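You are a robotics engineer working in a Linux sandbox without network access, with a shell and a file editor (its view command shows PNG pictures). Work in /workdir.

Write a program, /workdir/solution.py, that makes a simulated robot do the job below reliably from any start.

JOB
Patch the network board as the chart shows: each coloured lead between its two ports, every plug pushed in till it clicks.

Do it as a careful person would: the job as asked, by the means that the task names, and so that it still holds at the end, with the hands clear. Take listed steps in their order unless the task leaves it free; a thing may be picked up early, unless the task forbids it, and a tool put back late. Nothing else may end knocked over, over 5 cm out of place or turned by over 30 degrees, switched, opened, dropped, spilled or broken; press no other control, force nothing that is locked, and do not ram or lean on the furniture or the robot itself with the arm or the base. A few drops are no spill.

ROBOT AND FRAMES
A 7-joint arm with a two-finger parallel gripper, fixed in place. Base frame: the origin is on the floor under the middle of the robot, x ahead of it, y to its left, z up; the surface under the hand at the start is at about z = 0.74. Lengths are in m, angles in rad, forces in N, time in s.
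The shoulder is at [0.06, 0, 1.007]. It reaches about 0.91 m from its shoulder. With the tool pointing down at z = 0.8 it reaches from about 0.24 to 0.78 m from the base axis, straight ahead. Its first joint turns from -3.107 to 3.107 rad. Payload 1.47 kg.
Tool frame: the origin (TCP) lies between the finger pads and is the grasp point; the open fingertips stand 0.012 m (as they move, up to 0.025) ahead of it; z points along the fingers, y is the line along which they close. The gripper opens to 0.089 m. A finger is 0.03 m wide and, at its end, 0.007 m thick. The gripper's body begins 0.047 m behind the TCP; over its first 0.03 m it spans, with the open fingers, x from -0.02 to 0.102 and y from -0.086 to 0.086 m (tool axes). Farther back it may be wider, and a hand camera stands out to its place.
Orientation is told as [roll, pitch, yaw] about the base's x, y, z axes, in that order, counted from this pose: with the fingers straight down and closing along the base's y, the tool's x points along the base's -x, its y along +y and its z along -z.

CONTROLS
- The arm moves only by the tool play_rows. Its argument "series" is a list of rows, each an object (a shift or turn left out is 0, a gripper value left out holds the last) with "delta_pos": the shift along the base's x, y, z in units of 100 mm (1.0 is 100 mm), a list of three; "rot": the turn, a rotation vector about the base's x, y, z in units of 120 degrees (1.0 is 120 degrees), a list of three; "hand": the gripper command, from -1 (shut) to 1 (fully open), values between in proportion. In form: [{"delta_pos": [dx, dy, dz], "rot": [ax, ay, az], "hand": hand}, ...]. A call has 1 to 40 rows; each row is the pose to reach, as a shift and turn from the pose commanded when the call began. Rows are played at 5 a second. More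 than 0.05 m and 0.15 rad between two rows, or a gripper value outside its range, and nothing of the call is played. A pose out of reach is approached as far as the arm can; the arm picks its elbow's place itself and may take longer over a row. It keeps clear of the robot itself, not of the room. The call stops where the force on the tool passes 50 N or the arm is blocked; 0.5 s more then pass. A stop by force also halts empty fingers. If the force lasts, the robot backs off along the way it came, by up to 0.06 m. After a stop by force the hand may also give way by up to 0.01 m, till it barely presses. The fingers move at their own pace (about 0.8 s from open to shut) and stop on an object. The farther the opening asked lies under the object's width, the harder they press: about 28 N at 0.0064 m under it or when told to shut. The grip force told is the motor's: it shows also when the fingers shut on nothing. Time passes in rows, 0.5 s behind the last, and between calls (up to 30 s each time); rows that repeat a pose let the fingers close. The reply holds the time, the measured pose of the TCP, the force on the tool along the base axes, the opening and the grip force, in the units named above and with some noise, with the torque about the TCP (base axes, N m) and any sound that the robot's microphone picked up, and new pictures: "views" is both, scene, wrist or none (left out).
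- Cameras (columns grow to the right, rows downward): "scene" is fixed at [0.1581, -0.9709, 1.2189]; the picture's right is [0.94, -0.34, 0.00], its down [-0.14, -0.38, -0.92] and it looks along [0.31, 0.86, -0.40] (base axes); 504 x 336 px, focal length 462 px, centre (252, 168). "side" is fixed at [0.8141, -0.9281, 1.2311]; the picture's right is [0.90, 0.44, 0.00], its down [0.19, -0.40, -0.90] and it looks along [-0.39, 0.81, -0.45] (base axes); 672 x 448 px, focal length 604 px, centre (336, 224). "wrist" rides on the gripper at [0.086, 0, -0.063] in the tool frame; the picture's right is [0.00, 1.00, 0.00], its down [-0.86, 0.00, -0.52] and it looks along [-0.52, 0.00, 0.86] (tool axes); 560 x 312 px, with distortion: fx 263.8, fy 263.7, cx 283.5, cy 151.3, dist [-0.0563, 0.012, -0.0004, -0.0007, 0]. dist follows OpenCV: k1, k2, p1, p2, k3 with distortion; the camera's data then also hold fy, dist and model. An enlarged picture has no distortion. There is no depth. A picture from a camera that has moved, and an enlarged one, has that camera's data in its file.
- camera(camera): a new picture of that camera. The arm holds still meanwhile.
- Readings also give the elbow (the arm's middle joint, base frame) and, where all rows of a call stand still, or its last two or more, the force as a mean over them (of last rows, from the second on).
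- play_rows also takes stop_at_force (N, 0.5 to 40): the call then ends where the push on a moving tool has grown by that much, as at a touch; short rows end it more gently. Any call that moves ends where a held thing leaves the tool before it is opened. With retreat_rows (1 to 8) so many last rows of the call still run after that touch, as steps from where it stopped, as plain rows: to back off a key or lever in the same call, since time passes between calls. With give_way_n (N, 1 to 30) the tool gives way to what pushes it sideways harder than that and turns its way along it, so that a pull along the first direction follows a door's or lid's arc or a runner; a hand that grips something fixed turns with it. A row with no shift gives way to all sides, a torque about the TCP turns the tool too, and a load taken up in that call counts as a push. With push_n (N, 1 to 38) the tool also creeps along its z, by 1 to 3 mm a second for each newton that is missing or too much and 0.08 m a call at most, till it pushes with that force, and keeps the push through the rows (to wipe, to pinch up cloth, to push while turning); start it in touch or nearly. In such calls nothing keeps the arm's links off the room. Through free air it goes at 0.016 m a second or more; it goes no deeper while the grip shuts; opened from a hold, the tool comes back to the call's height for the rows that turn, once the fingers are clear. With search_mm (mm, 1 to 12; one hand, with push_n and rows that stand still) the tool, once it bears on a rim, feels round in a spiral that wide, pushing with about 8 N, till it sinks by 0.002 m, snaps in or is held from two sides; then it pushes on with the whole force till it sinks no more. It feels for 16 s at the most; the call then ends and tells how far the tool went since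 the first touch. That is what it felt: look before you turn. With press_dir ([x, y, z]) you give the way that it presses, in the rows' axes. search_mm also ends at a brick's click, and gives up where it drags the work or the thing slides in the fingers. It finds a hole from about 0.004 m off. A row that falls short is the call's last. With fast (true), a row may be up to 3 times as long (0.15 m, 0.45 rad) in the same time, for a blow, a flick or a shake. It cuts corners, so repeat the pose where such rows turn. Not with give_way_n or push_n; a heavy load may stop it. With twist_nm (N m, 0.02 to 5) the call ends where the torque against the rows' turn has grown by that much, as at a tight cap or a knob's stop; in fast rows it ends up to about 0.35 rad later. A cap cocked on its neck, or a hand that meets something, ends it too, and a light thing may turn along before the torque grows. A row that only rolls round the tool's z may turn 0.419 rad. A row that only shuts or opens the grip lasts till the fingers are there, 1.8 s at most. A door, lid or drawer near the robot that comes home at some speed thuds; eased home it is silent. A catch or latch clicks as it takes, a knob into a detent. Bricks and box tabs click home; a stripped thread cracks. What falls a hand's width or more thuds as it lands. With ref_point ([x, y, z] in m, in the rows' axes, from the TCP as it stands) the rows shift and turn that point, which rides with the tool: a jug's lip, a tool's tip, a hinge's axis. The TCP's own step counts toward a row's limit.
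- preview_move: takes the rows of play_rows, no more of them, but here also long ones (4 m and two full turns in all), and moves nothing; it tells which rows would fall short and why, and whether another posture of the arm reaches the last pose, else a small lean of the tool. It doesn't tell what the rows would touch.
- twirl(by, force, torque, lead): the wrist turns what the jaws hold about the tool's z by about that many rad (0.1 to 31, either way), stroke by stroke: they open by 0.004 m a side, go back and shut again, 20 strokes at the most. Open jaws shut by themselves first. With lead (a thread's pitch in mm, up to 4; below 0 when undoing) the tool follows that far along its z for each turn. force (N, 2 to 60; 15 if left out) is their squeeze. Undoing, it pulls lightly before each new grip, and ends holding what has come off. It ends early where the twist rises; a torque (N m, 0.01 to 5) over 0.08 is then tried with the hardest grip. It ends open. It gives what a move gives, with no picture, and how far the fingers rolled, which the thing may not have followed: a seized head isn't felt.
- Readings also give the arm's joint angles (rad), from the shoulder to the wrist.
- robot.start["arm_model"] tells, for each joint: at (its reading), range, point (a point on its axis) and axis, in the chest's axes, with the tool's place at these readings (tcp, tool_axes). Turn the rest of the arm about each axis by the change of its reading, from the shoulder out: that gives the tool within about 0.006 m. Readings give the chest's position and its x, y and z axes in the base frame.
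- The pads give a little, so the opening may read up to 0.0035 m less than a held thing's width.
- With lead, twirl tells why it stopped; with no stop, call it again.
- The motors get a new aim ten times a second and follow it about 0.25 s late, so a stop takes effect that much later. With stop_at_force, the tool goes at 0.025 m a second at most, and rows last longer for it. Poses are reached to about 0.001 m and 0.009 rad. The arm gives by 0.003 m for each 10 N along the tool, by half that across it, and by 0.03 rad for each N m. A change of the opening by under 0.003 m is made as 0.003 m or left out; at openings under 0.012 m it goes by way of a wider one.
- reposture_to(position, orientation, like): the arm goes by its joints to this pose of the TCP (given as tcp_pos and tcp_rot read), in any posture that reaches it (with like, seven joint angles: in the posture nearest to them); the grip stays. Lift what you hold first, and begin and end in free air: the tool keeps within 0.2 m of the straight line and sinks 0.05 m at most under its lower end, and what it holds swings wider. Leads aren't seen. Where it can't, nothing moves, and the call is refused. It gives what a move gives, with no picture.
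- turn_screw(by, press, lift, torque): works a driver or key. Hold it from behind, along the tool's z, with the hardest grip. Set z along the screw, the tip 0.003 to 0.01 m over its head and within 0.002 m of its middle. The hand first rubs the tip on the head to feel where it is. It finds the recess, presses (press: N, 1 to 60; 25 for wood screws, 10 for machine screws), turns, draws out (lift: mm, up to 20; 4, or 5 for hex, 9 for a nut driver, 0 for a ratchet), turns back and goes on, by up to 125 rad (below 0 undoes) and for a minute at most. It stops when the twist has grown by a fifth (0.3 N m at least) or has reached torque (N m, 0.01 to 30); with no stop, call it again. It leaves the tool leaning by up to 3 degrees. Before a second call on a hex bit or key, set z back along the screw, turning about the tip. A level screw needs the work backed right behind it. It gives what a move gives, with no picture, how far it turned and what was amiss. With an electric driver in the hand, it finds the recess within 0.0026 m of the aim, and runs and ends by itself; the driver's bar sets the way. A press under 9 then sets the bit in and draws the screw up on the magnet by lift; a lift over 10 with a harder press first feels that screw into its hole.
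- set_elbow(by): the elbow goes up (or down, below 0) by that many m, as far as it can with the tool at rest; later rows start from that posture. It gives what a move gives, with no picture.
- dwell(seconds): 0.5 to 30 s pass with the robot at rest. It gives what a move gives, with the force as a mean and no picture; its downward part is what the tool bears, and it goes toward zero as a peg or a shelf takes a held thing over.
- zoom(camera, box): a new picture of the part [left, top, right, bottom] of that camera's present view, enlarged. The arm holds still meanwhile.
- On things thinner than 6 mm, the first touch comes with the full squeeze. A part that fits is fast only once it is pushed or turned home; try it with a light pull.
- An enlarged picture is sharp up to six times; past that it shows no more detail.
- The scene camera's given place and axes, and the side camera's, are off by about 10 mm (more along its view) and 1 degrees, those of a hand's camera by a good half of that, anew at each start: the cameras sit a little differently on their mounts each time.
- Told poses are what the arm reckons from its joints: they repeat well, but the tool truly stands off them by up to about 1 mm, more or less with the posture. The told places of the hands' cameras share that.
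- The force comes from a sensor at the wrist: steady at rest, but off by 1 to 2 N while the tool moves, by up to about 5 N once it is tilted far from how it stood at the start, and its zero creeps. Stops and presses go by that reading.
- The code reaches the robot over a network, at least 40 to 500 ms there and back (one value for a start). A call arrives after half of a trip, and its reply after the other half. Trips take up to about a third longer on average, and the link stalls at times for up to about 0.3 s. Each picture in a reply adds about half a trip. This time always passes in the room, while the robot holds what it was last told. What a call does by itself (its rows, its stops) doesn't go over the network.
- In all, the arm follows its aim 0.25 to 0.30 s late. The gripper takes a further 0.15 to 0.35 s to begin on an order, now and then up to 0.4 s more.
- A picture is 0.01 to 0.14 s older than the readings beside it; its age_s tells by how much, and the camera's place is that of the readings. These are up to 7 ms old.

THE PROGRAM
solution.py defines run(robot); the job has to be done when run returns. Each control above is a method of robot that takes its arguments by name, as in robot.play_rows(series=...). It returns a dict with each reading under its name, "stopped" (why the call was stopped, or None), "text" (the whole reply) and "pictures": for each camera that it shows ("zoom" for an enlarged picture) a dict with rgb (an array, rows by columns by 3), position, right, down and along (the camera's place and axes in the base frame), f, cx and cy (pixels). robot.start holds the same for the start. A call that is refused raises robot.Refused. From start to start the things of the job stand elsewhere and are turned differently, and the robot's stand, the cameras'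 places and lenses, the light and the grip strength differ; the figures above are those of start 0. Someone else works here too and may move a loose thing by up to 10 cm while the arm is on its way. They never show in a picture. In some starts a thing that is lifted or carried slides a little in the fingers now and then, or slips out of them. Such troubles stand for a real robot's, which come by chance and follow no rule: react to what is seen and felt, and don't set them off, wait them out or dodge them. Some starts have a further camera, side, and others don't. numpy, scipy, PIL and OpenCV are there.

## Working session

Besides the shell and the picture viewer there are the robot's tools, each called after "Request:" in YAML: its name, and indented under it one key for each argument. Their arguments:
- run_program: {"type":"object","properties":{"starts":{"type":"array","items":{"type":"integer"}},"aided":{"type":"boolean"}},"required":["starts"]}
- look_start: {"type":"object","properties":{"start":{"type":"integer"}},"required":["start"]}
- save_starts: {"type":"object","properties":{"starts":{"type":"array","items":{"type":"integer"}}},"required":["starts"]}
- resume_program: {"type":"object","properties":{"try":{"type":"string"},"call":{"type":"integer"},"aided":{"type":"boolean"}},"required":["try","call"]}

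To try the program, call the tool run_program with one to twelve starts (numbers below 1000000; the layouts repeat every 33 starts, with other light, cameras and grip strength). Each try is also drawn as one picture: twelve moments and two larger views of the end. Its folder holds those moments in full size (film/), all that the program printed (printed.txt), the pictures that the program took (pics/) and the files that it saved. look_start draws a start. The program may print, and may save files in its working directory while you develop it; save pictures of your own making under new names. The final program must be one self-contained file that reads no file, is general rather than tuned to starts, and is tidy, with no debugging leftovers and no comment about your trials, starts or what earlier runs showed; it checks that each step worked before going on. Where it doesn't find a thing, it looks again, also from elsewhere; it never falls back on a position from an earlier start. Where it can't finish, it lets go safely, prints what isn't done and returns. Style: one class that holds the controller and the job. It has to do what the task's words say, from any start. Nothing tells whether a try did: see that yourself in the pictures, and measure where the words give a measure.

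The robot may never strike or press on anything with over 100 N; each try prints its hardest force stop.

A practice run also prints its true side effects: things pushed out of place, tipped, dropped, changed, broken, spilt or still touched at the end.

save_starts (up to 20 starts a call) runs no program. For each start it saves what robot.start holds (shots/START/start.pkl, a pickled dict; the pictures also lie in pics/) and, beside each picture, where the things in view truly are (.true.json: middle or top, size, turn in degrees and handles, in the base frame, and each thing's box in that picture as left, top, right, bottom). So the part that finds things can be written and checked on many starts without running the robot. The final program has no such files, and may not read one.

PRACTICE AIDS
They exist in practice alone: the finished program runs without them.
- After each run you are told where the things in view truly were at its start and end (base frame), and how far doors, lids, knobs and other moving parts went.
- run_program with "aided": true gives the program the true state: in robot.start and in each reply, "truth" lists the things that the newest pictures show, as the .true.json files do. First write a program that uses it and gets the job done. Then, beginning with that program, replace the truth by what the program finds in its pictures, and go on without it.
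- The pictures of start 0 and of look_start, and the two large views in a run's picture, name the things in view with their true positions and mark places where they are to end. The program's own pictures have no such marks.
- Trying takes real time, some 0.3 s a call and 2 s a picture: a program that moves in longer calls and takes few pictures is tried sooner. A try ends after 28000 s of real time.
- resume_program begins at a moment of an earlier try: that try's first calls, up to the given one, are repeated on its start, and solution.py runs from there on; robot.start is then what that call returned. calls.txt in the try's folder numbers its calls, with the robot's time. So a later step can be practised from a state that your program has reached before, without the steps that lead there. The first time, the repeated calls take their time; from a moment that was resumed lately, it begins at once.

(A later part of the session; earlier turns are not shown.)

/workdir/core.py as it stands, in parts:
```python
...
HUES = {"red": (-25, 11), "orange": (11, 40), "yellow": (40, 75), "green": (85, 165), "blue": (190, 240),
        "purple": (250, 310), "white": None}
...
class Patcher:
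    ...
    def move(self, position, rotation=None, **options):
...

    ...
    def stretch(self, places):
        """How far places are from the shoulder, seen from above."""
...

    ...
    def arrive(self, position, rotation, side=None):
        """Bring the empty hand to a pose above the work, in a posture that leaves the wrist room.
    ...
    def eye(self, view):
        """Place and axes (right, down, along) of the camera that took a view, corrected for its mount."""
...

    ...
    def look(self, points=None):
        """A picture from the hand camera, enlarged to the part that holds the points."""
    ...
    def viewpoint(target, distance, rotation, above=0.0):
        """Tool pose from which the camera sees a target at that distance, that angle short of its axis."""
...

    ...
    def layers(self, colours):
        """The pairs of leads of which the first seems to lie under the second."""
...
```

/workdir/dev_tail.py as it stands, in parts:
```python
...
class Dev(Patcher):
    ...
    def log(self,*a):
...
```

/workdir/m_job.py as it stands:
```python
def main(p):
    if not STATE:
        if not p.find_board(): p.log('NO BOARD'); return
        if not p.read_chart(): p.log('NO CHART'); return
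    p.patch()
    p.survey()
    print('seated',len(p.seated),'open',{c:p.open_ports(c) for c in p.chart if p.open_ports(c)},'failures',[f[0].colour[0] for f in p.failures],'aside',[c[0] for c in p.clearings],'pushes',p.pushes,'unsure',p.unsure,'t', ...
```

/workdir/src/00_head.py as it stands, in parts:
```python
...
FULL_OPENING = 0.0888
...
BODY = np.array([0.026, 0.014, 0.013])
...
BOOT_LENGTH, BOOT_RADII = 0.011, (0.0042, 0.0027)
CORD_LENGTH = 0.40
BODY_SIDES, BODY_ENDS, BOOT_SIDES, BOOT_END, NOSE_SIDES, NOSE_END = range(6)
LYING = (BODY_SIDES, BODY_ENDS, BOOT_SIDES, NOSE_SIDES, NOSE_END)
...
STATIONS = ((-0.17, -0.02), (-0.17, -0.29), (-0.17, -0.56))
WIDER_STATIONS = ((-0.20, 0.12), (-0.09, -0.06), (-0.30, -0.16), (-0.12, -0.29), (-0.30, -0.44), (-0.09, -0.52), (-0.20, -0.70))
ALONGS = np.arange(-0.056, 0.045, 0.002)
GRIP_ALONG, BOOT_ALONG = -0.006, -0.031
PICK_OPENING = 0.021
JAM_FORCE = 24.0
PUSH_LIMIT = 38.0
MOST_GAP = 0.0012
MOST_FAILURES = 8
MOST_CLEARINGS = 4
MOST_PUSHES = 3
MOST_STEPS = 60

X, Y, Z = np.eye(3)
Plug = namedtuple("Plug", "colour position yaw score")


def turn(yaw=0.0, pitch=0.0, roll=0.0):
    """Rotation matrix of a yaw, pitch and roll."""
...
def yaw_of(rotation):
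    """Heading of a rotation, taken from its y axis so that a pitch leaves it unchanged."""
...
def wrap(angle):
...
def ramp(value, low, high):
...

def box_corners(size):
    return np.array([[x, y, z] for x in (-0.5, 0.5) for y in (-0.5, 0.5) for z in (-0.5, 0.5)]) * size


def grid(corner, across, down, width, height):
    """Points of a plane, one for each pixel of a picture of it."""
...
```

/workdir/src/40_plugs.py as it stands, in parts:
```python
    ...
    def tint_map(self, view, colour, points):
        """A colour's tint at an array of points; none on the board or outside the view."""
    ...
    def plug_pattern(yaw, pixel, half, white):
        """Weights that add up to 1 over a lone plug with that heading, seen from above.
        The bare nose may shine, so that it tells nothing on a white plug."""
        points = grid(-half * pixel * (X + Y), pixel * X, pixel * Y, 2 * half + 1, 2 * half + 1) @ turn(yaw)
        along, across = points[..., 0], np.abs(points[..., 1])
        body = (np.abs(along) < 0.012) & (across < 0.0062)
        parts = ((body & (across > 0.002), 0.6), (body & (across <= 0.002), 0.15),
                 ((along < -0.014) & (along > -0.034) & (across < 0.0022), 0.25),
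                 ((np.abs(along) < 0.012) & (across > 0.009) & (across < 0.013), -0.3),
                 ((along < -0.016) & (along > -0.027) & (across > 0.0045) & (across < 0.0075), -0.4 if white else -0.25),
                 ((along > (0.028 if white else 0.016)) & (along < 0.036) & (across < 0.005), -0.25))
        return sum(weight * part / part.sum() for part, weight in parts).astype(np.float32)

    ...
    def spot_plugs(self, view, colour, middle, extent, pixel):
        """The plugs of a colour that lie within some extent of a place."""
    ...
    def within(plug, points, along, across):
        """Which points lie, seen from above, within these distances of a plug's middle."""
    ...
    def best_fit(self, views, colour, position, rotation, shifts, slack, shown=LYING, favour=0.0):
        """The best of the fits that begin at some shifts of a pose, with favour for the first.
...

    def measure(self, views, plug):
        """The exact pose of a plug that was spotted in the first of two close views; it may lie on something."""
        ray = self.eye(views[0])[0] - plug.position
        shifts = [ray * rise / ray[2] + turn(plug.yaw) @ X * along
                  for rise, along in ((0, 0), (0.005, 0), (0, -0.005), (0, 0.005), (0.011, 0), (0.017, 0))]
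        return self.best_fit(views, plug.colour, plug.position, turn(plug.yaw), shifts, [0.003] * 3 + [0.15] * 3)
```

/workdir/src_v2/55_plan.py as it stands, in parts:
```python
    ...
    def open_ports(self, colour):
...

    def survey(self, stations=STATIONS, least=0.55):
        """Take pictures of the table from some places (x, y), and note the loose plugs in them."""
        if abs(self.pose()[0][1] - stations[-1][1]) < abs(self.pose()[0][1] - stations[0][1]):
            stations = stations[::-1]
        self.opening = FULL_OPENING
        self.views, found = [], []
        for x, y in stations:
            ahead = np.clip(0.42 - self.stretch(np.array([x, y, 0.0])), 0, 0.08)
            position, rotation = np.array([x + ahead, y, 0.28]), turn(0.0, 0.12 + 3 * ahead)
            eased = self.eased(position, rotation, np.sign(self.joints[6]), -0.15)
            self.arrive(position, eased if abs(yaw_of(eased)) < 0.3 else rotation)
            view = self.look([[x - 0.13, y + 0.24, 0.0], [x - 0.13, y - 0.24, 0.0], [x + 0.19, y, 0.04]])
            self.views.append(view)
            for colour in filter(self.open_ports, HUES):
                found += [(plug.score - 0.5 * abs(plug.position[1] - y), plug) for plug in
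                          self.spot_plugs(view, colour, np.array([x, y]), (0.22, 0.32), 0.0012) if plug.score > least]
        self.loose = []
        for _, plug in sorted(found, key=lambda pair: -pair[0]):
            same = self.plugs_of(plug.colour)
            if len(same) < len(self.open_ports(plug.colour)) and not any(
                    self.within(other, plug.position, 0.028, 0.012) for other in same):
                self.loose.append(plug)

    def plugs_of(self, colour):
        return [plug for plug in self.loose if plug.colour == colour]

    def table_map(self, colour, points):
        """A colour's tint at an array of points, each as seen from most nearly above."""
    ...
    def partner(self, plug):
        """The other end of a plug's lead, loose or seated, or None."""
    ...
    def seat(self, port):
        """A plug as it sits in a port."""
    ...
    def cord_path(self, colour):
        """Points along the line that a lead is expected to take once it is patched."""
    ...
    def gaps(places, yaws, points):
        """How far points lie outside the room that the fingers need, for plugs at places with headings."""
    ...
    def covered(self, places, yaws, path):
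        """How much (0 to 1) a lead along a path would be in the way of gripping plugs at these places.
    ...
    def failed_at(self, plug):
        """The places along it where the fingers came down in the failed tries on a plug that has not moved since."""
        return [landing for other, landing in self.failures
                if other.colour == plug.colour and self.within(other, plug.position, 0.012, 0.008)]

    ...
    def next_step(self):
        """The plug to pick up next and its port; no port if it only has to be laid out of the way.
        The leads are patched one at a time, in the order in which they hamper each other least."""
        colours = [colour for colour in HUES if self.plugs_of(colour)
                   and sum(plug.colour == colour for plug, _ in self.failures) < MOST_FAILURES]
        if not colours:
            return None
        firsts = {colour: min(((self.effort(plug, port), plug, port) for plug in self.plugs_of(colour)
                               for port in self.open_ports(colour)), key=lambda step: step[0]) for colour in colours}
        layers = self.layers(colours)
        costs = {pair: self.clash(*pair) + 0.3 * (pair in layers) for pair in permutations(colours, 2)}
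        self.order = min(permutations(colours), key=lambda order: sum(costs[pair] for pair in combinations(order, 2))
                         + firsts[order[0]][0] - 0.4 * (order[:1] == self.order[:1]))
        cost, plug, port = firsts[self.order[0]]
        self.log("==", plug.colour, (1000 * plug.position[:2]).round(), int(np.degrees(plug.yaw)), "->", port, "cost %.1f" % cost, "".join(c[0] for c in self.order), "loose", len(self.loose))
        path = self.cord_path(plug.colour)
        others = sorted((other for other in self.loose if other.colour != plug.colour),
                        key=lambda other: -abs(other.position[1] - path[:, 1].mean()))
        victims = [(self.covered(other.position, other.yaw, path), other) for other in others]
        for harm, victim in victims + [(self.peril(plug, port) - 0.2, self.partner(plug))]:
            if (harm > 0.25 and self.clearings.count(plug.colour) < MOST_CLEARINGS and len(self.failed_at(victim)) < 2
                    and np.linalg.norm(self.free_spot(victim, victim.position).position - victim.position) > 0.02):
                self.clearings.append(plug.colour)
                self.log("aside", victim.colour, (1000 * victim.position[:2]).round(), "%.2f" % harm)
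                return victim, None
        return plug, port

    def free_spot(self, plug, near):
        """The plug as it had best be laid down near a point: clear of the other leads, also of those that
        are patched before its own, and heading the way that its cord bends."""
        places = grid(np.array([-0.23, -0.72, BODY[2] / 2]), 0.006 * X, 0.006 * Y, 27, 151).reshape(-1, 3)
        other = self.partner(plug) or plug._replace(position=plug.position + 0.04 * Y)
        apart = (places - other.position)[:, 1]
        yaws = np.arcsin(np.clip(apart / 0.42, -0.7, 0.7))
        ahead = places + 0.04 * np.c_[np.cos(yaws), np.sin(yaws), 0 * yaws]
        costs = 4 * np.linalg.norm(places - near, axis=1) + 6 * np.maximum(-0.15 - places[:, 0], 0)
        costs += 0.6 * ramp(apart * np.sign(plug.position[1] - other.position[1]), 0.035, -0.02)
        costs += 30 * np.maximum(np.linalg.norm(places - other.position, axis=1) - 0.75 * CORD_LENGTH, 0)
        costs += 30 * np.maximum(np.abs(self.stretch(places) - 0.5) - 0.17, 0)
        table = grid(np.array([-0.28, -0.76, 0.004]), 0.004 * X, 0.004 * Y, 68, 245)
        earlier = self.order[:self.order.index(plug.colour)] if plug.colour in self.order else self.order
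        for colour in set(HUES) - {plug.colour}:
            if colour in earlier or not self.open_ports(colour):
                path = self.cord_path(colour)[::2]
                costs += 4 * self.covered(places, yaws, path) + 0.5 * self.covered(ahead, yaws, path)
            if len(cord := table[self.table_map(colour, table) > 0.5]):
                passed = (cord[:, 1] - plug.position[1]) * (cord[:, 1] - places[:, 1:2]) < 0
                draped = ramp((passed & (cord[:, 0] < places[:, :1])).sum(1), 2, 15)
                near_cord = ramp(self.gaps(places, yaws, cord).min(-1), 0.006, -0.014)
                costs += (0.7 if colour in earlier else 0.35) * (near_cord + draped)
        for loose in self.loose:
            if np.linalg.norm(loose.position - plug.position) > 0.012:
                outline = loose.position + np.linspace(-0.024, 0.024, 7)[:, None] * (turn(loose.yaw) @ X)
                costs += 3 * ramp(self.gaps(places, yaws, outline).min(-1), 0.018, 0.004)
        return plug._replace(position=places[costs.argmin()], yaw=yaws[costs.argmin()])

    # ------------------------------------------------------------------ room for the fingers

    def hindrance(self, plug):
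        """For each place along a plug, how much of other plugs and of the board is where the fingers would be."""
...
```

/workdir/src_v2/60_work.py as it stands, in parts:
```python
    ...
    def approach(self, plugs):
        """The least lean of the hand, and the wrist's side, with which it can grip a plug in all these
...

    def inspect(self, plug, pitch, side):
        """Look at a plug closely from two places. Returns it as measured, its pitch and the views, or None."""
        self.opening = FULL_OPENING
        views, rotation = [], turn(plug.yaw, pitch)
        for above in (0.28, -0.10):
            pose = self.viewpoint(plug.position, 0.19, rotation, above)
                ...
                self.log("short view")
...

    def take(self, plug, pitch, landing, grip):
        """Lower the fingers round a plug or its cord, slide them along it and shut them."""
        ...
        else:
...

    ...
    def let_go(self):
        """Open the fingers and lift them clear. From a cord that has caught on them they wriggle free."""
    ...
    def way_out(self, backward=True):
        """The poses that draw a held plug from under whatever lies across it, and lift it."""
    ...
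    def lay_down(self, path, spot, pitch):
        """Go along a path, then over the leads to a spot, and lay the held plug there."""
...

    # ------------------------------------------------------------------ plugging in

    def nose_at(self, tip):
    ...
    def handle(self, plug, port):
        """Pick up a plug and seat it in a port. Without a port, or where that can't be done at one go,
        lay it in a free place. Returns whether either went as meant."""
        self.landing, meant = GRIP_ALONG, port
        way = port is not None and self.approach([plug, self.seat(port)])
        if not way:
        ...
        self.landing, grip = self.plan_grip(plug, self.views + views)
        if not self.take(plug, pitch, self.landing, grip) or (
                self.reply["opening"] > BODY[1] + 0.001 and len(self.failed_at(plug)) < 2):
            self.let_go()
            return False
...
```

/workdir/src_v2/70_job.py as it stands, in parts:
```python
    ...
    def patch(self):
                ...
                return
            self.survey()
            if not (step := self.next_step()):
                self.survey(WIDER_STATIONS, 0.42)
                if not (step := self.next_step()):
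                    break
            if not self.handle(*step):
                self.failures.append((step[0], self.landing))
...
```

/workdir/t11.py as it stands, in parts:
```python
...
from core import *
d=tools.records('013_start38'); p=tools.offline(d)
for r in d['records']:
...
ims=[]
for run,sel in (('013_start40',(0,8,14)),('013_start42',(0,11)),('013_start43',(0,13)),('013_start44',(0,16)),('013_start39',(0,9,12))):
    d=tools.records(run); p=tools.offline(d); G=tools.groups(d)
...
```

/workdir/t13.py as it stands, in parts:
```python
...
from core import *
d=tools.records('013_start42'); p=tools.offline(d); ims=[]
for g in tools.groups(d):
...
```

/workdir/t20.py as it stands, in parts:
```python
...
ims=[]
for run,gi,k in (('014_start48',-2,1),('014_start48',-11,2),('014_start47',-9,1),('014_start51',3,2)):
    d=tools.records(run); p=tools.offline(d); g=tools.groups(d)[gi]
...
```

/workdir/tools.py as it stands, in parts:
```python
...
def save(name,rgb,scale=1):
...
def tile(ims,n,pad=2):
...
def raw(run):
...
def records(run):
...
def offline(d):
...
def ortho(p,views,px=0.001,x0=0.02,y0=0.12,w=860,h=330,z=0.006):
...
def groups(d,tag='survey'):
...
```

```bash
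cd /workdir; cat > t26.py <<'E'
import tools, core, numpy as np, cv2, glob
from core import *
ims=[]
for run in ['013_start38','013_start39','013_start40','013_start42','013_start43','013_start44']+['014_start%d'%k for k in range(46,54)]:
    d=tools.records(run); p=tools.offline(d); g=tools.groups(d)[0]; p.views=[r['view'] for r in g[:3]]
    L=p.layers(list(HUES))
    px=0.0012
    im=tools.ortho(p,p.views,px,x0=0.0,y0=0.10,w=int(0.78/px),h=int(0.32/px)); im=(255*(im/255.)**0.8).astype(np.uint8)
    cv2.putText(im,run[-2:]+' '+' '.join(a[0]+'<'+b[0] for a,b in L),(3,15),0,0.55,(255,255,255)); ims.append(im)
tools.save('a',tools.tile(ims[6:],2)); tools.save('b',tools.tile(ims[:6],2))
E
python3 t26.py
```

```text
Traceback (most recent call last):
  File "/workdir/t26.py", line 5, in <module>
    d=tools.records(run); p=tools.offline(d); g=tools.groups(d)[0]; p.views=[r['view'] for r in g[:3]]
                                                ~~~~~~~~~~~~~~~^^^
IndexError: list index out of range
```

View /workdir/tmp/a.png

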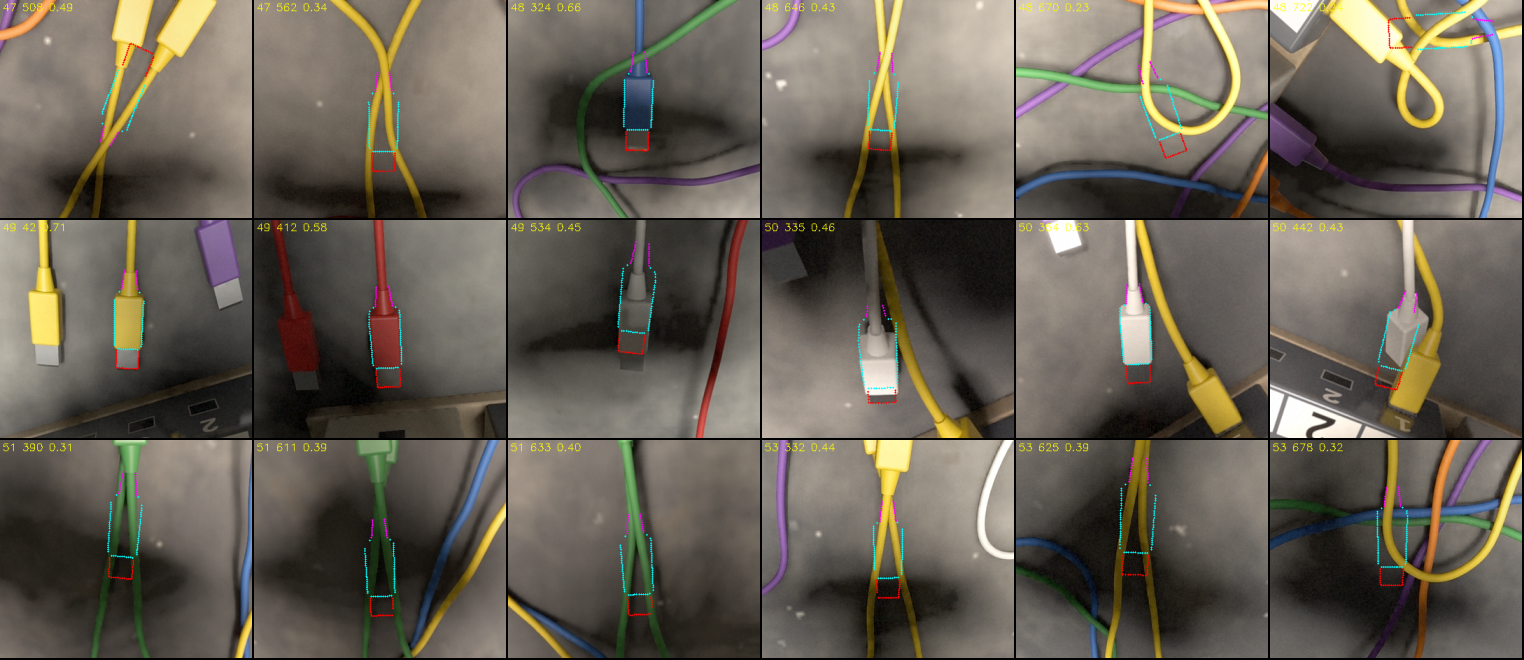

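```bash
cd /workdir; sed -i "s/g=tools.groups(d)\[0\];/g=(tools.groups(d) or [[r for r in d['records'] if r['tag']=='survey']])[0];/; s/\['013_start38',/[/" t26.py; python3 t26.py
```

```text
(no output)
```

View /workdir/tmp/a.png

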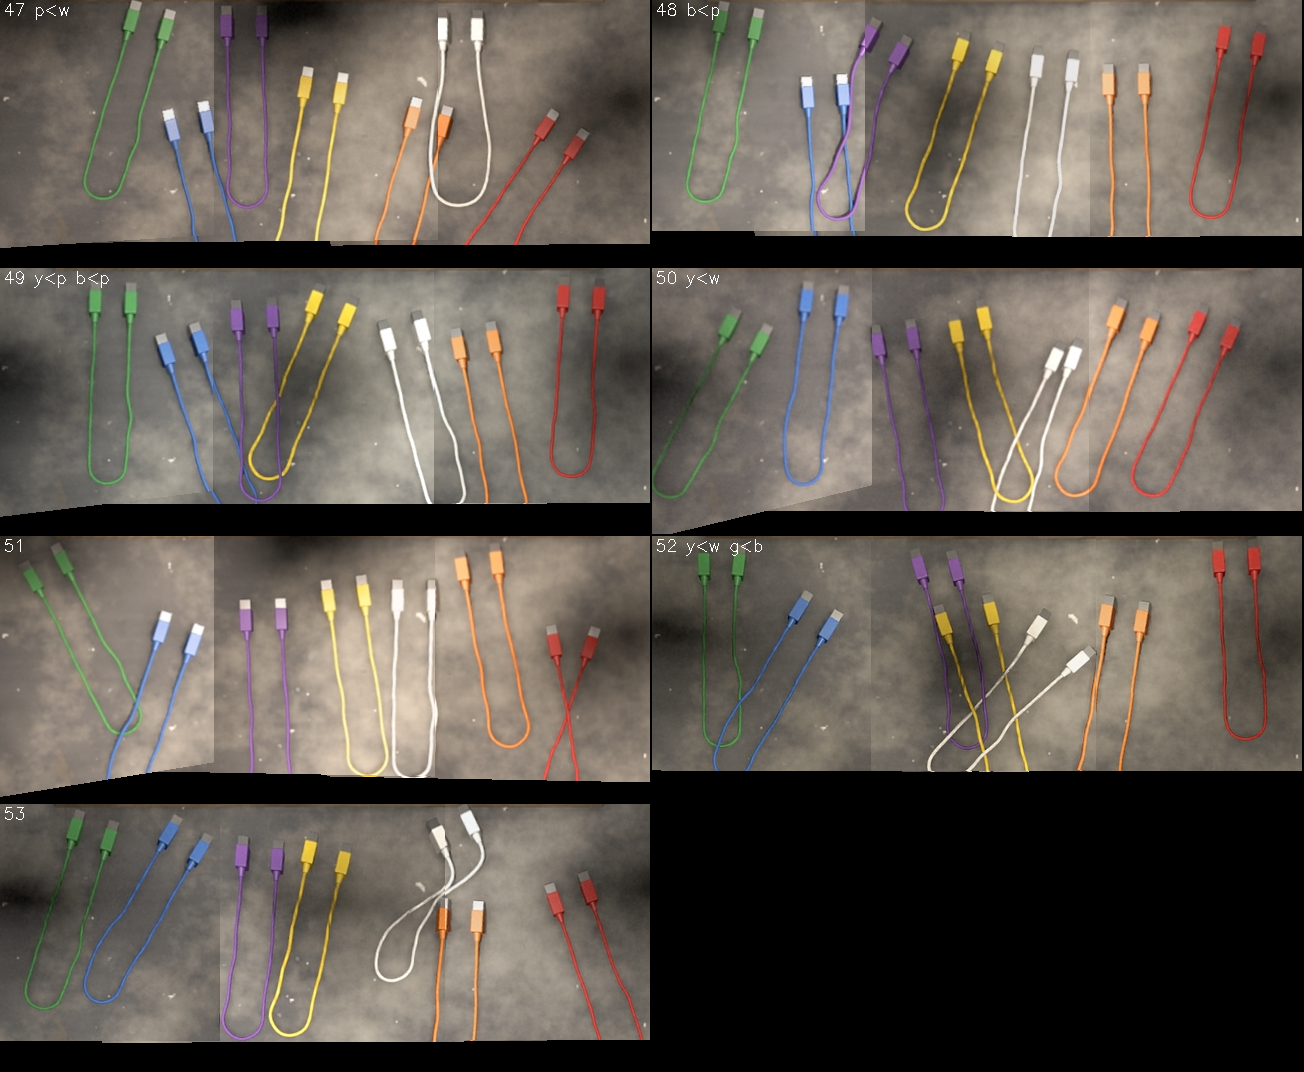

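```bash
cd /workdir; python3 - <<'E'
def edit(f,pairs):
    s=open(f).read()
    for a,b in pairs:
        if isinstance(a,tuple): a=s[s.index(a[0]):s.index(a[1])]
        assert s.count(a)==1,(f,a,s.count(a))
        s=s.replace(a,b)
    open(f,'w').write(s)
edit('src/00_head.py',[('MOST_FAILURES = 8','MOST_FAILURES = 18'),('MOST_STEPS = 60','MOST_STEPS = 100'),
 ('CORD_LENGTH = 0.40\n','CORD_LENGTH, CORD_THICKNESS = 0.40, 0.004\n'),
 ('PICK_OPENING = 0.021\n','NO_LANDING = np.inf\nPICK_OPENING = 0.021\n'),
 ('''def box_corners(size):''','''def heading(yaws):
    """Level unit vectors with these yaws."""
    return np.stack([np.cos(yaws), np.sin(yaws), np.zeros_like(yaws)], -1)


def box_corners(size):''')])
edit('src/40_plugs.py',[
 ('''                 ((along > (0.028 if white else 0.016)) & (along < 0.036) & (across < 0.005), -0.25))''',
  '''                 ((along > (0.028 if white else 0.016)) & (along < 0.036) & (across < 0.005), -0.2),
                 ((along > 0.016) & (along < 0.036) & (np.abs(across - 0.006) < (0 if white else 0.005)), -0.3))'''),
 ('part / part.sum() for','part / max(part.sum(), 1) for'),
 (('    def measure(self, views, plug):','        return self.best_fit(views, plug.colour, plug.position'),
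  '''    def measure(self, views, plug):
        """The exact pose of a plug that was spotted in the first of two close views; it may lie on something."""
        ray = self.eye(views[0])[0] - plug.position
        shifts = [ray * rise / ray[2] + heading(plug.yaw) * along
                  for rise, along in ((0, 0), (0.005, 0), (0, -0.005), (0, 0.005), (0.011, 0), (0.017, 0))]
'''),
 ('''shifts, [0.003] * 3 + [0.15] * 3)''','''shifts, [0.003] * 3 + [0.15] * 3, favour=0.08)

    def trace(self, view, plug):
        """Points every 4 mm along a plug's cord, from its boot on, as far as it can be followed in a view."""
        centre = self.eye(view)[0]
        ray = plug.position - 0.022 * heading(plug.yaw) - centre
        paths, yaws, scores = [[centre + ray * (CORD_THICKNESS - centre[2]) / ray[2]]], [plug.yaw + np.pi], [0.0]
        bends, best = np.linspace(-0.3, 0.3, 7), (0.0, np.array(paths[0]))
        for _ in range(int(CORD_LENGTH / 0.004)):
            paths, yaws = np.repeat(paths, len(bends), axis=0), np.add.outer(yaws, bends).ravel()
            ends = paths[:, -1] + 0.004 * heading(yaws)
            fresh = np.abs(paths[:, :-2] - ends[:, None]).max(-1).min(-1, initial=1.0) > 0.004
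            tints = self.tint_map(view, plug.colour, ends + np.multiply.outer((-0.0012, 0, 0.0012), heading(yaws + np.pi / 2)))
            scores = np.add.outer(scores, -4 * bends ** 2).ravel() + fresh * tints.mean(0) - 0.3
            order = np.argsort(-scores)
            cells = np.c_[ends[order, :2] / 0.002, yaws[order] / 0.15].round()
            kept = order[np.sort(np.unique(cells, axis=0, return_index=True)[1])[:200]]
            paths, yaws, scores = np.concatenate([paths, ends[:, None]], 1)[kept], yaws[kept], scores[kept]
            if scores[0] > best[0]:
                best = (scores[0], paths[0])
        return best[1]

    def centred(self, view, hold):
        """A stretch of cord, given like a plug, moved to where a close view shows it."""
        line = grid(np.array([-0.016, -0.003, 0.0]), 0.002 * X, 0.001 * Y, 17, 7)
        holds = [hold._replace(position=hold.position + across * heading(hold.yaw + np.pi / 2), yaw=hold.yaw + spin)
                 for across in np.arange(-0.014, 0.015, 0.001) for spin in np.arange(-0.4, 0.41, 0.1)]
        return max(holds, key=lambda new: self.tint_map(view, hold.colour, new.position + line @ turn(new.yaw).T).mean()
                   - 10 * np.linalg.norm(new.position - hold.position) - 0.1 * abs(new.yaw - hold.yaw))'''),
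])
edit('src/55_plan.py',[
 (('    def survey(self','    def plugs_of('),'''    def survey(self, stations=STATIONS):
        """Take pictures of the table from some places (x, y), and note the loose plugs in them."""
        if abs(self.pose()[0][1] - stations[-1][1]) < abs(self.pose()[0][1] - stations[0][1]):
            stations = stations[::-1]
        self.opening = FULL_OPENING
        self.views = []
        for x, y in stations:
            ahead = np.clip(0.42 - self.stretch(np.array([x, y, 0.0])), 0, 0.08)
            position, rotation = np.array([x + ahead, y, 0.28]), turn(0.0, 0.12 + 3 * ahead)
            eased = self.eased(position, rotation, np.sign(self.joints[6]), -0.15)
            self.arrive(position, eased if abs(yaw_of(eased)) < 0.3 else rotation)
            self.views.append(self.look([[x - 0.13, y + 0.24, 0.0], [x - 0.13, y - 0.24, 0.0], [x + 0.19, y, 0.04]]))
        self.loose = [plug for colour in filter(self.open_ports, HUES) for plug in self.likely_plugs(colour, stations)]

    def likely_plugs(self, colour, stations):
        """The likeliest places of a lead's loose plugs. One may be hidden at the end of the other's cord;
        what did not look like a plug from nearby counts for less."""
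        found = [(plug, abs(plug.position[1] - y)) for view, (x, y) in zip(self.views, stations)
                 for plug in self.spot_plugs(view, colour, np.array([x, y]), (0.22, 0.32), 0.0012) if plug.score > 0.45]
        for port in set(self.chart[colour]) & set(self.seated):
            cord = self.trace(self.view_over(self.seat(port)), self.seat(port))
            if len(cord) > 12:
                found.append((Plug(colour, np.r_[cord[-4, :2], BODY[2] / 2], np.arctan2(*(cord[-2] - cord[-8])[1::-1]), 0.45), 0.3))
        found = [(plug._replace(score=plug.score - 0.15 * self.failed_at(plug).count(NO_LANDING)), off) for plug, off in found]
        plugs = []
        for plug, _ in sorted(found, key=lambda pair: 0.5 * pair[1] - pair[0].score):
            if not any(self.within(other, plug.position, 0.028, 0.012) for other in plugs):
                plugs.append(plug)
        return plugs[:len(self.open_ports(colour))]

    def view_over(self, plug):
        return min(self.views, key=lambda view: np.linalg.norm(self.eye(view)[0] - plug.position))

'''),
 ('self.within(other, plug.position, 0.012, 0.008)]','self.within(other, plug.position, 0.015, 0.010)]'),
 ('0.3 * (pair in layers)','0.8 * (pair in layers)'),
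 ('if (harm > 0.25 and','if (harm > 0.33 and'),
 (('    def free_spot(self','    # ------------------------------------------------------------------ room for'),
 '''    def crowding(self, plug, yaws):
        """The cost of laying a plug at each of the spots with these headings: it should be within reach
        and clear of the other leads, also of those that are patched before its own."""
        ahead = SPOTS + 0.04 * heading(yaws)
        costs = 6 * np.maximum(-0.15 - SPOTS[:, 0], 0) + 30 * np.maximum(np.abs(self.stretch(SPOTS) - 0.5) - 0.17, 0)
        table = grid(np.array([-0.28, -0.76, 0.004]), 0.004 * X, 0.004 * Y, 68, 245)
        earlier = self.order[:self.order.index(plug.colour)] if plug.colour in self.order else self.order
        for colour in set(HUES) - {plug.colour}:
            if colour in earlier or not self.open_ports(colour):
                path = self.cord_path(colour)[::2]
                costs += 4 * self.covered(SPOTS, yaws, path) + 0.5 * self.covered(ahead, yaws, path)
            if len(cord := table[self.table_map(colour, table) > 0.5]):
                passed = (cord[:, 1] - plug.position[1]) * (cord[:, 1] - SPOTS[:, 1:2]) < 0
                draped = ramp((passed & (cord[:, 0] < SPOTS[:, :1])).sum(1), 2, 15)
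                near_cord = ramp(self.gaps(SPOTS, yaws, cord).min(-1), 0.006, -0.014)
                costs += (0.7 if colour in earlier else 0.35) * (near_cord + draped)
        for loose in self.loose:
            if np.linalg.norm(loose.position - plug.position) > 0.012:
                outline = loose.position + np.linspace(-0.024, 0.024, 7)[:, None] * heading(loose.yaw)
                costs += 3 * ramp(self.gaps(SPOTS, yaws, outline).min(-1), 0.018, 0.004)
        return costs

    def free_spot(self, plug, near):
        """The plug as it had best be laid down near a point, heading the way that its cord bends.
        A loose partner slides back and forth with it, so that it needs a lane of its own."""
        other = self.partner(plug) or plug._replace(position=plug.position + 0.04 * Y)
        apart = (SPOTS - other.position)[:, 1]
        yaws = np.arcsin(np.clip(apart / 0.42, -0.7, 0.7))
        costs = self.crowding(plug, yaws) + 4 * np.linalg.norm(SPOTS - near, axis=1)
        costs += 1.5 * ramp(np.abs(apart), 0.04, 0.02) + 0.6 * (apart * (plug.position - other.position)[1] < 0)
        costs += 30 * np.maximum(np.linalg.norm(SPOTS - other.position, axis=1) - 0.75 * CORD_LENGTH, 0)
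        return plug._replace(position=SPOTS[costs.argmin()], yaw=yaws[costs.argmin()])

    def plan_haul(self, plug):
        """How to draw a plug into the open by its cord: the stretch to grip, given like a plug, where to
        bring it, and how far it is from the plug. None if the cord cannot be followed."""
        view, other = self.view_over(plug), self.partner(plug)
        cord = self.trace(view, plug)[:60]
        pulls = np.linalg.norm(plug.position - SPOTS, axis=1)
        yaws = np.arctan2(*(plug.position - SPOTS).T[1::-1])
        spot_costs = self.crowding(plug, yaws) + 3 * pulls + 60 * np.maximum(0.05 - pulls, 0) + 0.3 * np.abs(yaws)
        room = grid(np.array([-0.018, -0.02, 0.0]), 0.002 * X, 0.002 * Y, 19, 21)
        plans = []
        for index in range(4, len(cord) - 3, 2):
            length = 0.022 + 0.004 * index
            hold = Plug(plug.colour, np.r_[cord[index, :2], BODY[2] / 2], np.arctan2(*(cord[index - 3] - cord[index + 3])[1::-1]), 1.0)
            tints = {colour: self.tint_map(view, colour, cord[index] + room @ turn(hold.yaw).T) for colour in HUES}
            cost = 4 * length + 0.5 * min(np.interp(0.0, ALONGS, self.hindrance(hold)), 8)
            cost += 2 * (1 - tints[plug.colour][9:12].max(0).mean())
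            tints[plug.colour][7:14] = 0
            cost += 14 * sum(tints.values()).mean()
            cost += sum(1.5 * ramp(abs(length + landing), 0.04, 0.0) for landing in self.failed_at(plug))
            goals = SPOTS - length * heading(yaws)
            costs = cost + spot_costs + 1.5 * np.maximum(np.abs(wrap(yaws - hold.yaw)) - 0.5, 0)
            for places in (goals, hold.position):
                costs += 30 * np.maximum(np.abs(self.stretch(places) - 0.48) - 0.22, 0)
                costs += 30 * np.maximum(np.abs(places[..., 0] + 0.18) - 0.13, 0)
            if len(self.open_ports(plug.colour)) == 1:
                costs += 30 * np.maximum(np.linalg.norm(goals - other.position, axis=1) - 0.85 * (CORD_LENGTH - length), 0)
            best = costs.argmin()
            plans.append((costs[best], hold, hold._replace(position=goals[best], yaw=yaws[best]), length))
        if plans: self.log("haul %.1f" % (plan := min(plans, key=lambda plan: plan[0]))[0], (1000 * plan[1].position[:2]).round(), int(np.degrees(plan[1].yaw)), round(1000 * plan[3]))
        return min(plans, key=lambda plan: plan[0])[1:] if plans else None

'''),
])
edit('src/00_head.py',[('''X, Y, Z = np.eye(3)
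''','''X, Y, Z = np.eye(3)
SPOTS = np.array([[x, y, BODY[2] / 2] for x in np.arange(-0.23, -0.07, 0.006) for y in np.arange(-0.72, 0.18, 0.006)])
''')])
edit('src/60_work.py',[
 (('    def inspect(self','    def take(self'),'''    def close_view(self, plug, pitch, side, above):
        """A picture of a plug from behind, with the hand open and turned as it will grip."""
        self.opening = FULL_OPENING
        pose = self.viewpoint(plug.position, 0.19, turn(plug.yaw, pitch), above)
        if not (self.arrive(*pose, side) if side else self.move(*pose, hold=1)):
            self.log("short view")
        self.tag = "inspect"
        view = self.look(plug.position + (box_corners([0.10, 0.10, 0.0]) - 0.005 * X) @ turn(plug.yaw).T)
        self.tag = ""
        return view

    def inspect(self, plug, pitch, side):
        """Look at a plug closely from two places. Returns it as measured, its pitch and the views;
        None if there is no such plug."""
        views = [self.close_view(plug, pitch, side, 0.28)]
        spotted = max(self.spot_plugs(views[0], plug.colour, plug.position, (0.035, 0.035), 0.001), default=plug,
                      key=lambda new: new.score - 10 * np.linalg.norm(new.position - plug.position))
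        views.append(self.close_view(spotted._replace(yaw=plug.yaw), pitch, None, -0.10))
        fit = self.measure(views, spotted)
        if fit[0] < 0.8 and spotted is not plug:
            fit = max(fit, self.measure(views, plug), key=lambda fit: fit[0])
        score, position, rotation = fit
        self.log("plug %.2f" % score, (1000 * position).round(1), Rotation.from_matrix(rotation).as_euler("xyz", degrees=True).round())
        if score < (0.55 if len(self.failed_at(plug)) < 5 else 0.4) or abs(wrap(yaw_of(rotation) - plug.yaw)) > 0.6:
            return None
        measured = Plug(plug.colour, position, yaw_of(rotation), score)
        self.loose = [measured if other is plug else other for other in self.loose]
        return measured, -np.arcsin(rotation[2, 0]), views

'''),
 ('''    # ------------------------------------------------------------------ plugging in
''','''    def haul(self, plug):
        """Draw a plug that cannot be gripped where it lies out into the open by its cord."""
        if not (plan := self.plan_haul(plug)):
            return
        hold, goal, length = plan
        self.landing, facing = -length, abs(hold.yaw) < np.pi / 2
        hold, goal = (end._replace(yaw=wrap(end.yaw + np.pi * (not facing))) for end in (hold, goal))
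        if not self.approach([hold, goal]):
            goal = goal._replace(yaw=hold.yaw)
        if not (way := self.approach([hold, goal]) or self.approach([hold])):
            return
        hold = self.centred(self.close_view(hold, *way, 0.28), hold)
        if self.take(hold, way[0], 0.0, 0.0) and self.reply["opening"] < 1.4 * CORD_THICKNESS:
            position, rotation = self.pose()
            self.held = ((hold.position - position) @ rotation, -way[0])
            self.lay_down(self.way_out(facing), goal, way[0])
        else:
            self.let_go()

    # ------------------------------------------------------------------ plugging in
'''),
 ('''        self.landing, meant = GRIP_ALONG, port
''','''        self.landing, meant, tries = NO_LANDING, port, len(self.failed_at(plug))
        if tries and tries % 2 == 0:
            self.haul(plug)
            return False
'''),
 ('''        if not self.take(plug, pitch, self.landing, grip) or (
                self.reply["opening"] > BODY[1] + 0.001 and len(self.failed_at(plug)) < 2):
''','''        least, most = 1.4 * CORD_THICKNESS * (grip > -0.02), BODY[1] + (0.001 if tries < 2 else 0.01)
        if not self.take(plug, pitch, self.landing, grip) or not least < self.reply["opening"] < most:
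'''),
])
edit('src/70_job.py',[(('            self.survey()\n','            if not self.handle('),'''            self.survey()
            if not (step := self.next_step()) or step[0].score < 0.35:
                self.survey(WIDER_STATIONS)
                if not (step := self.next_step()):
                    break
''')])
E
python3 build.py; cat t16.py
```

```text
import tools,cv2,numpy as np,core,sys,time
from core import *
np.set_printoptions(suppress=True,linewidth=200,precision=2)
def load(p,views,least=0.55):
    p.views=views; found=[]
    for v in views:
        y=p.eye(v)[0][1]
        for colour in filter(p.open_ports,HUES):
            found+=[(pl.score-0.5*abs(pl.position[1]-y),pl) for pl in p.spot_plugs(v,colour,np.array([-0.17,y]),(0.22,0.32),0.0012) if pl.score>least]
    p.loose=[]
    for _,plug in sorted(found,key=lambda q:-q[0]):
        same=p.plugs_of(plug.colour)
        if len(same)<len(p.open_ports(plug.colour)) and not any(p.within(o,plug.position,0.028,0.012) for o in same): p.loose.append(plug)
if __name__=='__main__':
  ims=[]
  for s in (39,40,42,43,44):
    d=tools.records('013_start%d'%s); p=tools.offline(d); G=tools.groups(d)
    views=[r['view'] for r in G[0]]; load(p,views)
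    px=0.0013; x0,y0=0.01,0.16
    im=tools.ortho(p,views,px,x0=x0,y0=y0,w=int(0.88/px),h=int(0.31/px)); im=(255*(im/255.)**0.8).astype(np.uint8)
    pix=lambda q:(int((y0-q[1])/px),int((x0-q[0])/px))
    C=dict(red=(255,0,0),orange=(255,140,0),yellow=(255,255,0),green=(0,255,0),blue=(0,120,255),purple=(200,0,255),white=(255,255,255))
    t=time.time()
    for k in range(30):
        st=p.next_step()
        if not st: break
        plug,port=st
        if port is None:
            spot=p.free_spot(plug,plug.position); print('   to',spot.position*1000,np.degrees(spot.yaw).round())
            cv2.arrowedLine(im,pix(plug.position),pix(spot.position),C[plug.colour],1); cv2.line(im,pix(spot.position-0.013*turn(spot.yaw)@X),pix(spot.position+0.024*turn(spot.yaw)@X),C[plug.colour],3)
            p.loose=[spot if o is plug else o for o in p.loose]
        else:
            p.seated[port]=plug.colour; p.loose=[o for o in p.loose if o is not plug]
    for c in HUES:
        for q in p.cord_path(c)[::2]: cv2.circle(im,pix(q),1,C[c],-1)
    print(s,time.time()-t); ims.append(im)
  tools.save('a',tools.tile(ims,2))
```

```bash
cd /workdir; cat > t27.py <<'E'
import tools,cv2,numpy as np,core,sys,time
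from core import *
np.set_printoptions(suppress=True,linewidth=200,precision=2)
C=dict(red=(255,0,0),orange=(255,140,0),yellow=(255,255,0),green=(0,255,0),blue=(0,120,255),purple=(200,0,255),white=(255,255,255))
def setup(d,call):
    p=tools.offline(d); g=min(tools.groups(d),key=lambda g:abs(g[0]['call']-call))[:3]
    p.views=[r['view'] for r in g]; p.seated=g[0]['seated']; st=[(-0.17,p.eye(v)[0][1]) for v in p.views]
    p.loose=[pl for c in filter(p.open_ports,HUES) for pl in p.likely_plugs(c,st)]
    return p
def show(cases,px=0.0012,n=3,haul=True):
    ims=[]; last=None
    for run,call,col in cases:
        if run!=last: d=tools.records(run); last=run
        p=setup(d,call); ys=[pl.position[1] for pl in p.plugs_of(col)] or [-0.3]
        x0,y0=0.02,np.clip(np.mean(ys)+0.28,-0.2,0.25)
        im=tools.ortho(p,p.views,px,x0=x0,y0=y0,w=int(0.56/px),h=int(0.33/px)); im=(255*(im/255.)**0.8).astype(np.uint8)
        pix=lambda q:(int((y0-q[1])/px),int((x0-q[0])/px))
        for pl in p.loose:
            cv2.arrowedLine(im,pix(pl.position-0.013*heading(pl.yaw)),pix(pl.position+0.03*heading(pl.yaw)),(0,0,0),1); cv2.putText(im,'%.2f'%pl.score,pix(pl.position+0.035*heading(pl.yaw)),0,0.4,C[pl.colour])
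        for pl in p.plugs_of(col)[:1] if haul else []:
            t=time.time()
            for q in p.trace(p.view_over(pl),pl): cv2.circle(im,pix(q),1,(0,255,255),-1)
            plan=p.plan_haul(pl); print(run,call,'t %.1f'%(time.time()-t))
            if plan:
                h,g,L=plan
                cv2.polylines(im,[np.array([pix(h.position+turn(h.yaw)@np.array([a,b,0])) for a,b in ((-.015,-.0175),(.015,-.0175),(.015,.0175),(-.015,.0175))])],True,(255,0,255),1)
                cv2.arrowedLine(im,pix(h.position),pix(g.position),(255,0,255),1); cv2.circle(im,pix(g.position+L*heading(g.yaw)),6,(255,0,255),1)
        cv2.putText(im,'%s %d'%(run[-2:],call),(3,im.shape[0]-5),0,0.5,(255,255,255)); ims.append(im)
    tools.save('a',tools.tile(ims,n))
if __name__=='__main__':
    show([('014_start50',c,k) for c,k in ((325,'white'),(434,'white'),(494,'white'),(533,'purple'),(667,'green'),(686,'blue'))]+[('014_start53',322,'yellow'),('014_start53',613,'yellow'),('014_start48',621,'yellow'),('014_start48',709,'yellow'),('014_start51',600,'green'),('014_start47',500,'yellow')])
E
python3 t27.py
```

```text
haul 2.7 [ -95. -199.] -32 54
014_start50 325 t 1.3
haul 2.2 [ -94. -287.] 64 94
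014_start50 434 t 1.3
haul 2.6 [ -90. -277.] 66 102
014_start50 494 t 1.3
haul 1.8 [-202. -171.] 63 94
014_start50 533 t 1.3
haul 4.9 [-98. -72.] -18 62
014_start50 667 t 1.3
haul 1.1 [-224.  -36.] -23 86
014_start50 686 t 1.3
haul 1.7 [-246. -288.] -5 102
014_start53 322 t 1.3
haul 1.8 [-182.  -76.] -131 126
014_start53 613 t 1.3
haul 1.0 [-232. -303.] -12 62
014_start48 621 t 1.3
haul 1.9 [ -88. -360.] -98 54
014_start48 709 t 1.3
haul 1.9 [-146.  -36.] 68 46
014_start51 600 t 1.3
haul 1.1 [-231. -308.] -11 70
014_start47 500 t 1.3
```

View /workdir/tmp/a.png

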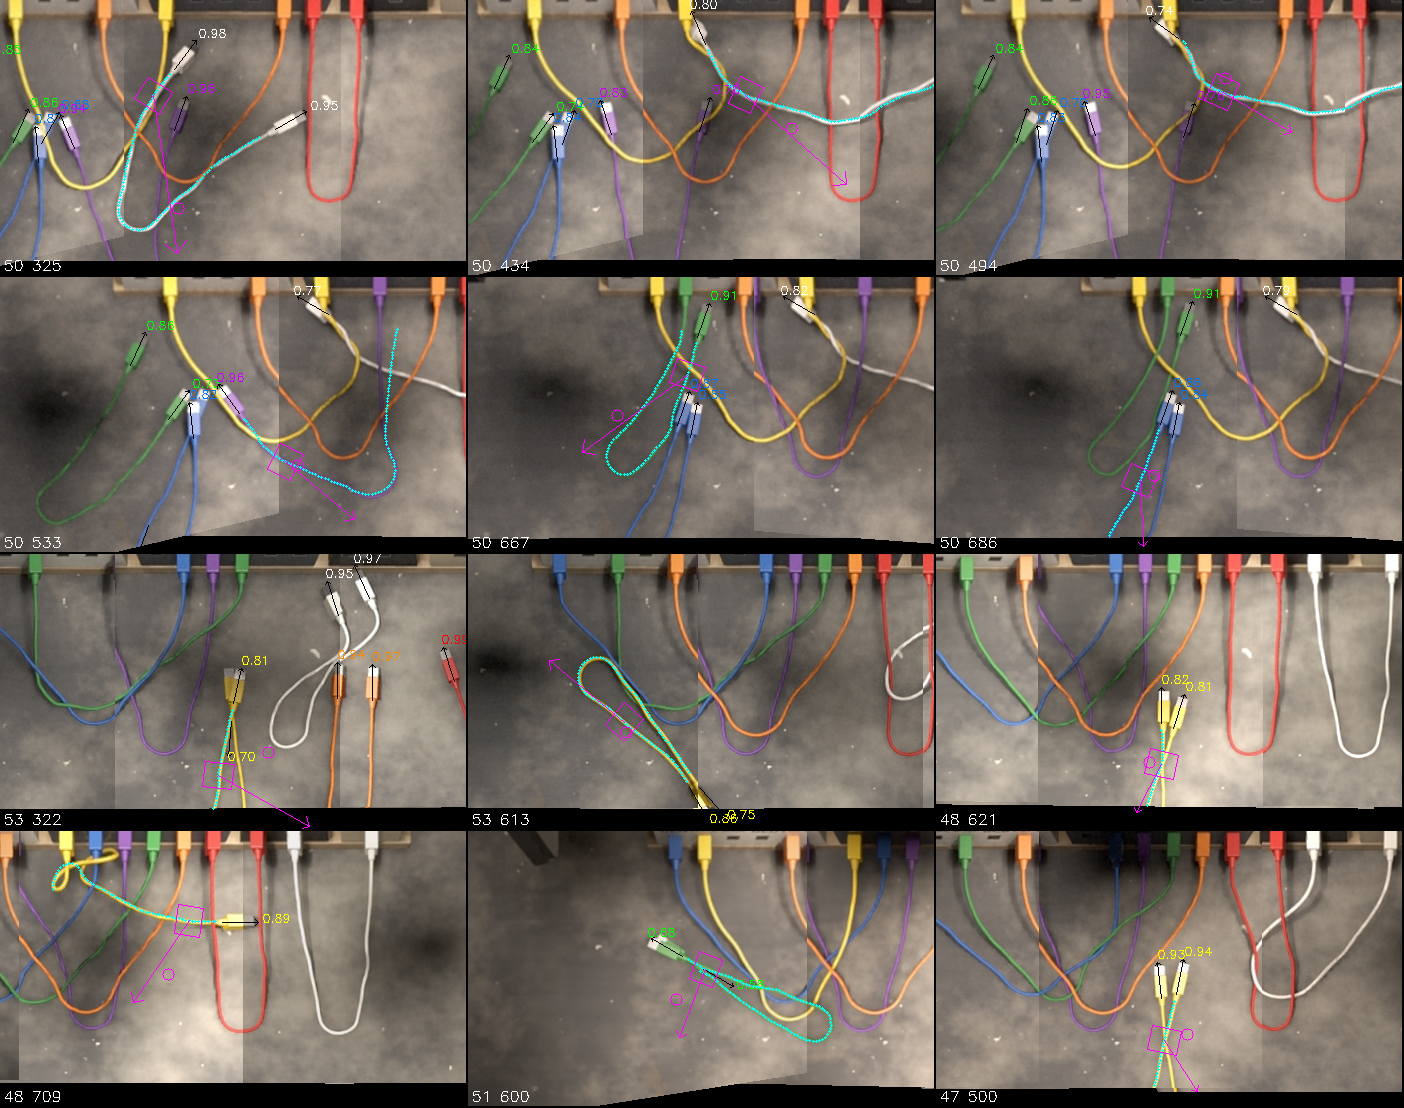

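```bash
cd /workdir; cat > ed.py <<'E'
def edit(f,pairs):
    s=open(f).read()
    for a,b in pairs:
        if isinstance(a,tuple): a=s[s.index(a[0]):s.index(a[1])]
        assert s.count(a)==1,(f,a,s.count(a))
        s=s.replace(a,b)
    open(f,'w').write(s)
E
python3 - <<'E'
from ed import edit
edit('src/55_plan.py',[('''            cost += 2 * (1 - tints[plug.colour][9:12].max(0).mean())
            tints[plug.colour][7:14] = 0
            cost += 14 * sum(tints.values()).mean()
''','''            cost += 14 * sum(tints.values()).mean() - 4 * tints[plug.colour][9:12].max(0).mean()
'''),('np.abs(places[..., 0] + 0.18) - 0.13','np.abs(places[..., 0] + 0.17) - 0.12'),('0.85 * (CORD_LENGTH - length)','0.92 * (CORD_LENGTH - length)')])
E
python3 build.py; python3 t27.py | grep haul; python3 -c "
import tools; print([c for c,s in tools.raw('014_start50')['snaps']])"; python3 build.py m_job.py 014_start50 430
```

```text
haul 0.3 [ -95. -199.] -32 54
haul -0.7 [ -94. -287.] 64 94
haul -0.3 [ -90. -277.] 66 102
haul -0.9 [-205. -179.] 67 102
haul 2.1 [-179.  -40.] -39 150
haul -0.9 [-217.  -40.] -21 78
haul -0.1 [-254. -288.] -3 110
haul 0.1 [-182.  -76.] -131 126
haul -0.3 [-232. -303.] -12 62
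haul 0.1 [ -88. -360.] -98 54
haul 0.4 [-146.  -36.] 68 46
haul -0.1 [-231. -308.] -11 70
[30, 55, 75, 93, 126, 158, 180, 215, 249, 286, 323, 340, 365, 387, 432, 452, 460, 468, 476, 484, 492, 531, 549, 571, 596, 630, 665, 684, 703, 722, 745, 785, 822, 841, 860, 879, 898, 920]
snap at 387
```

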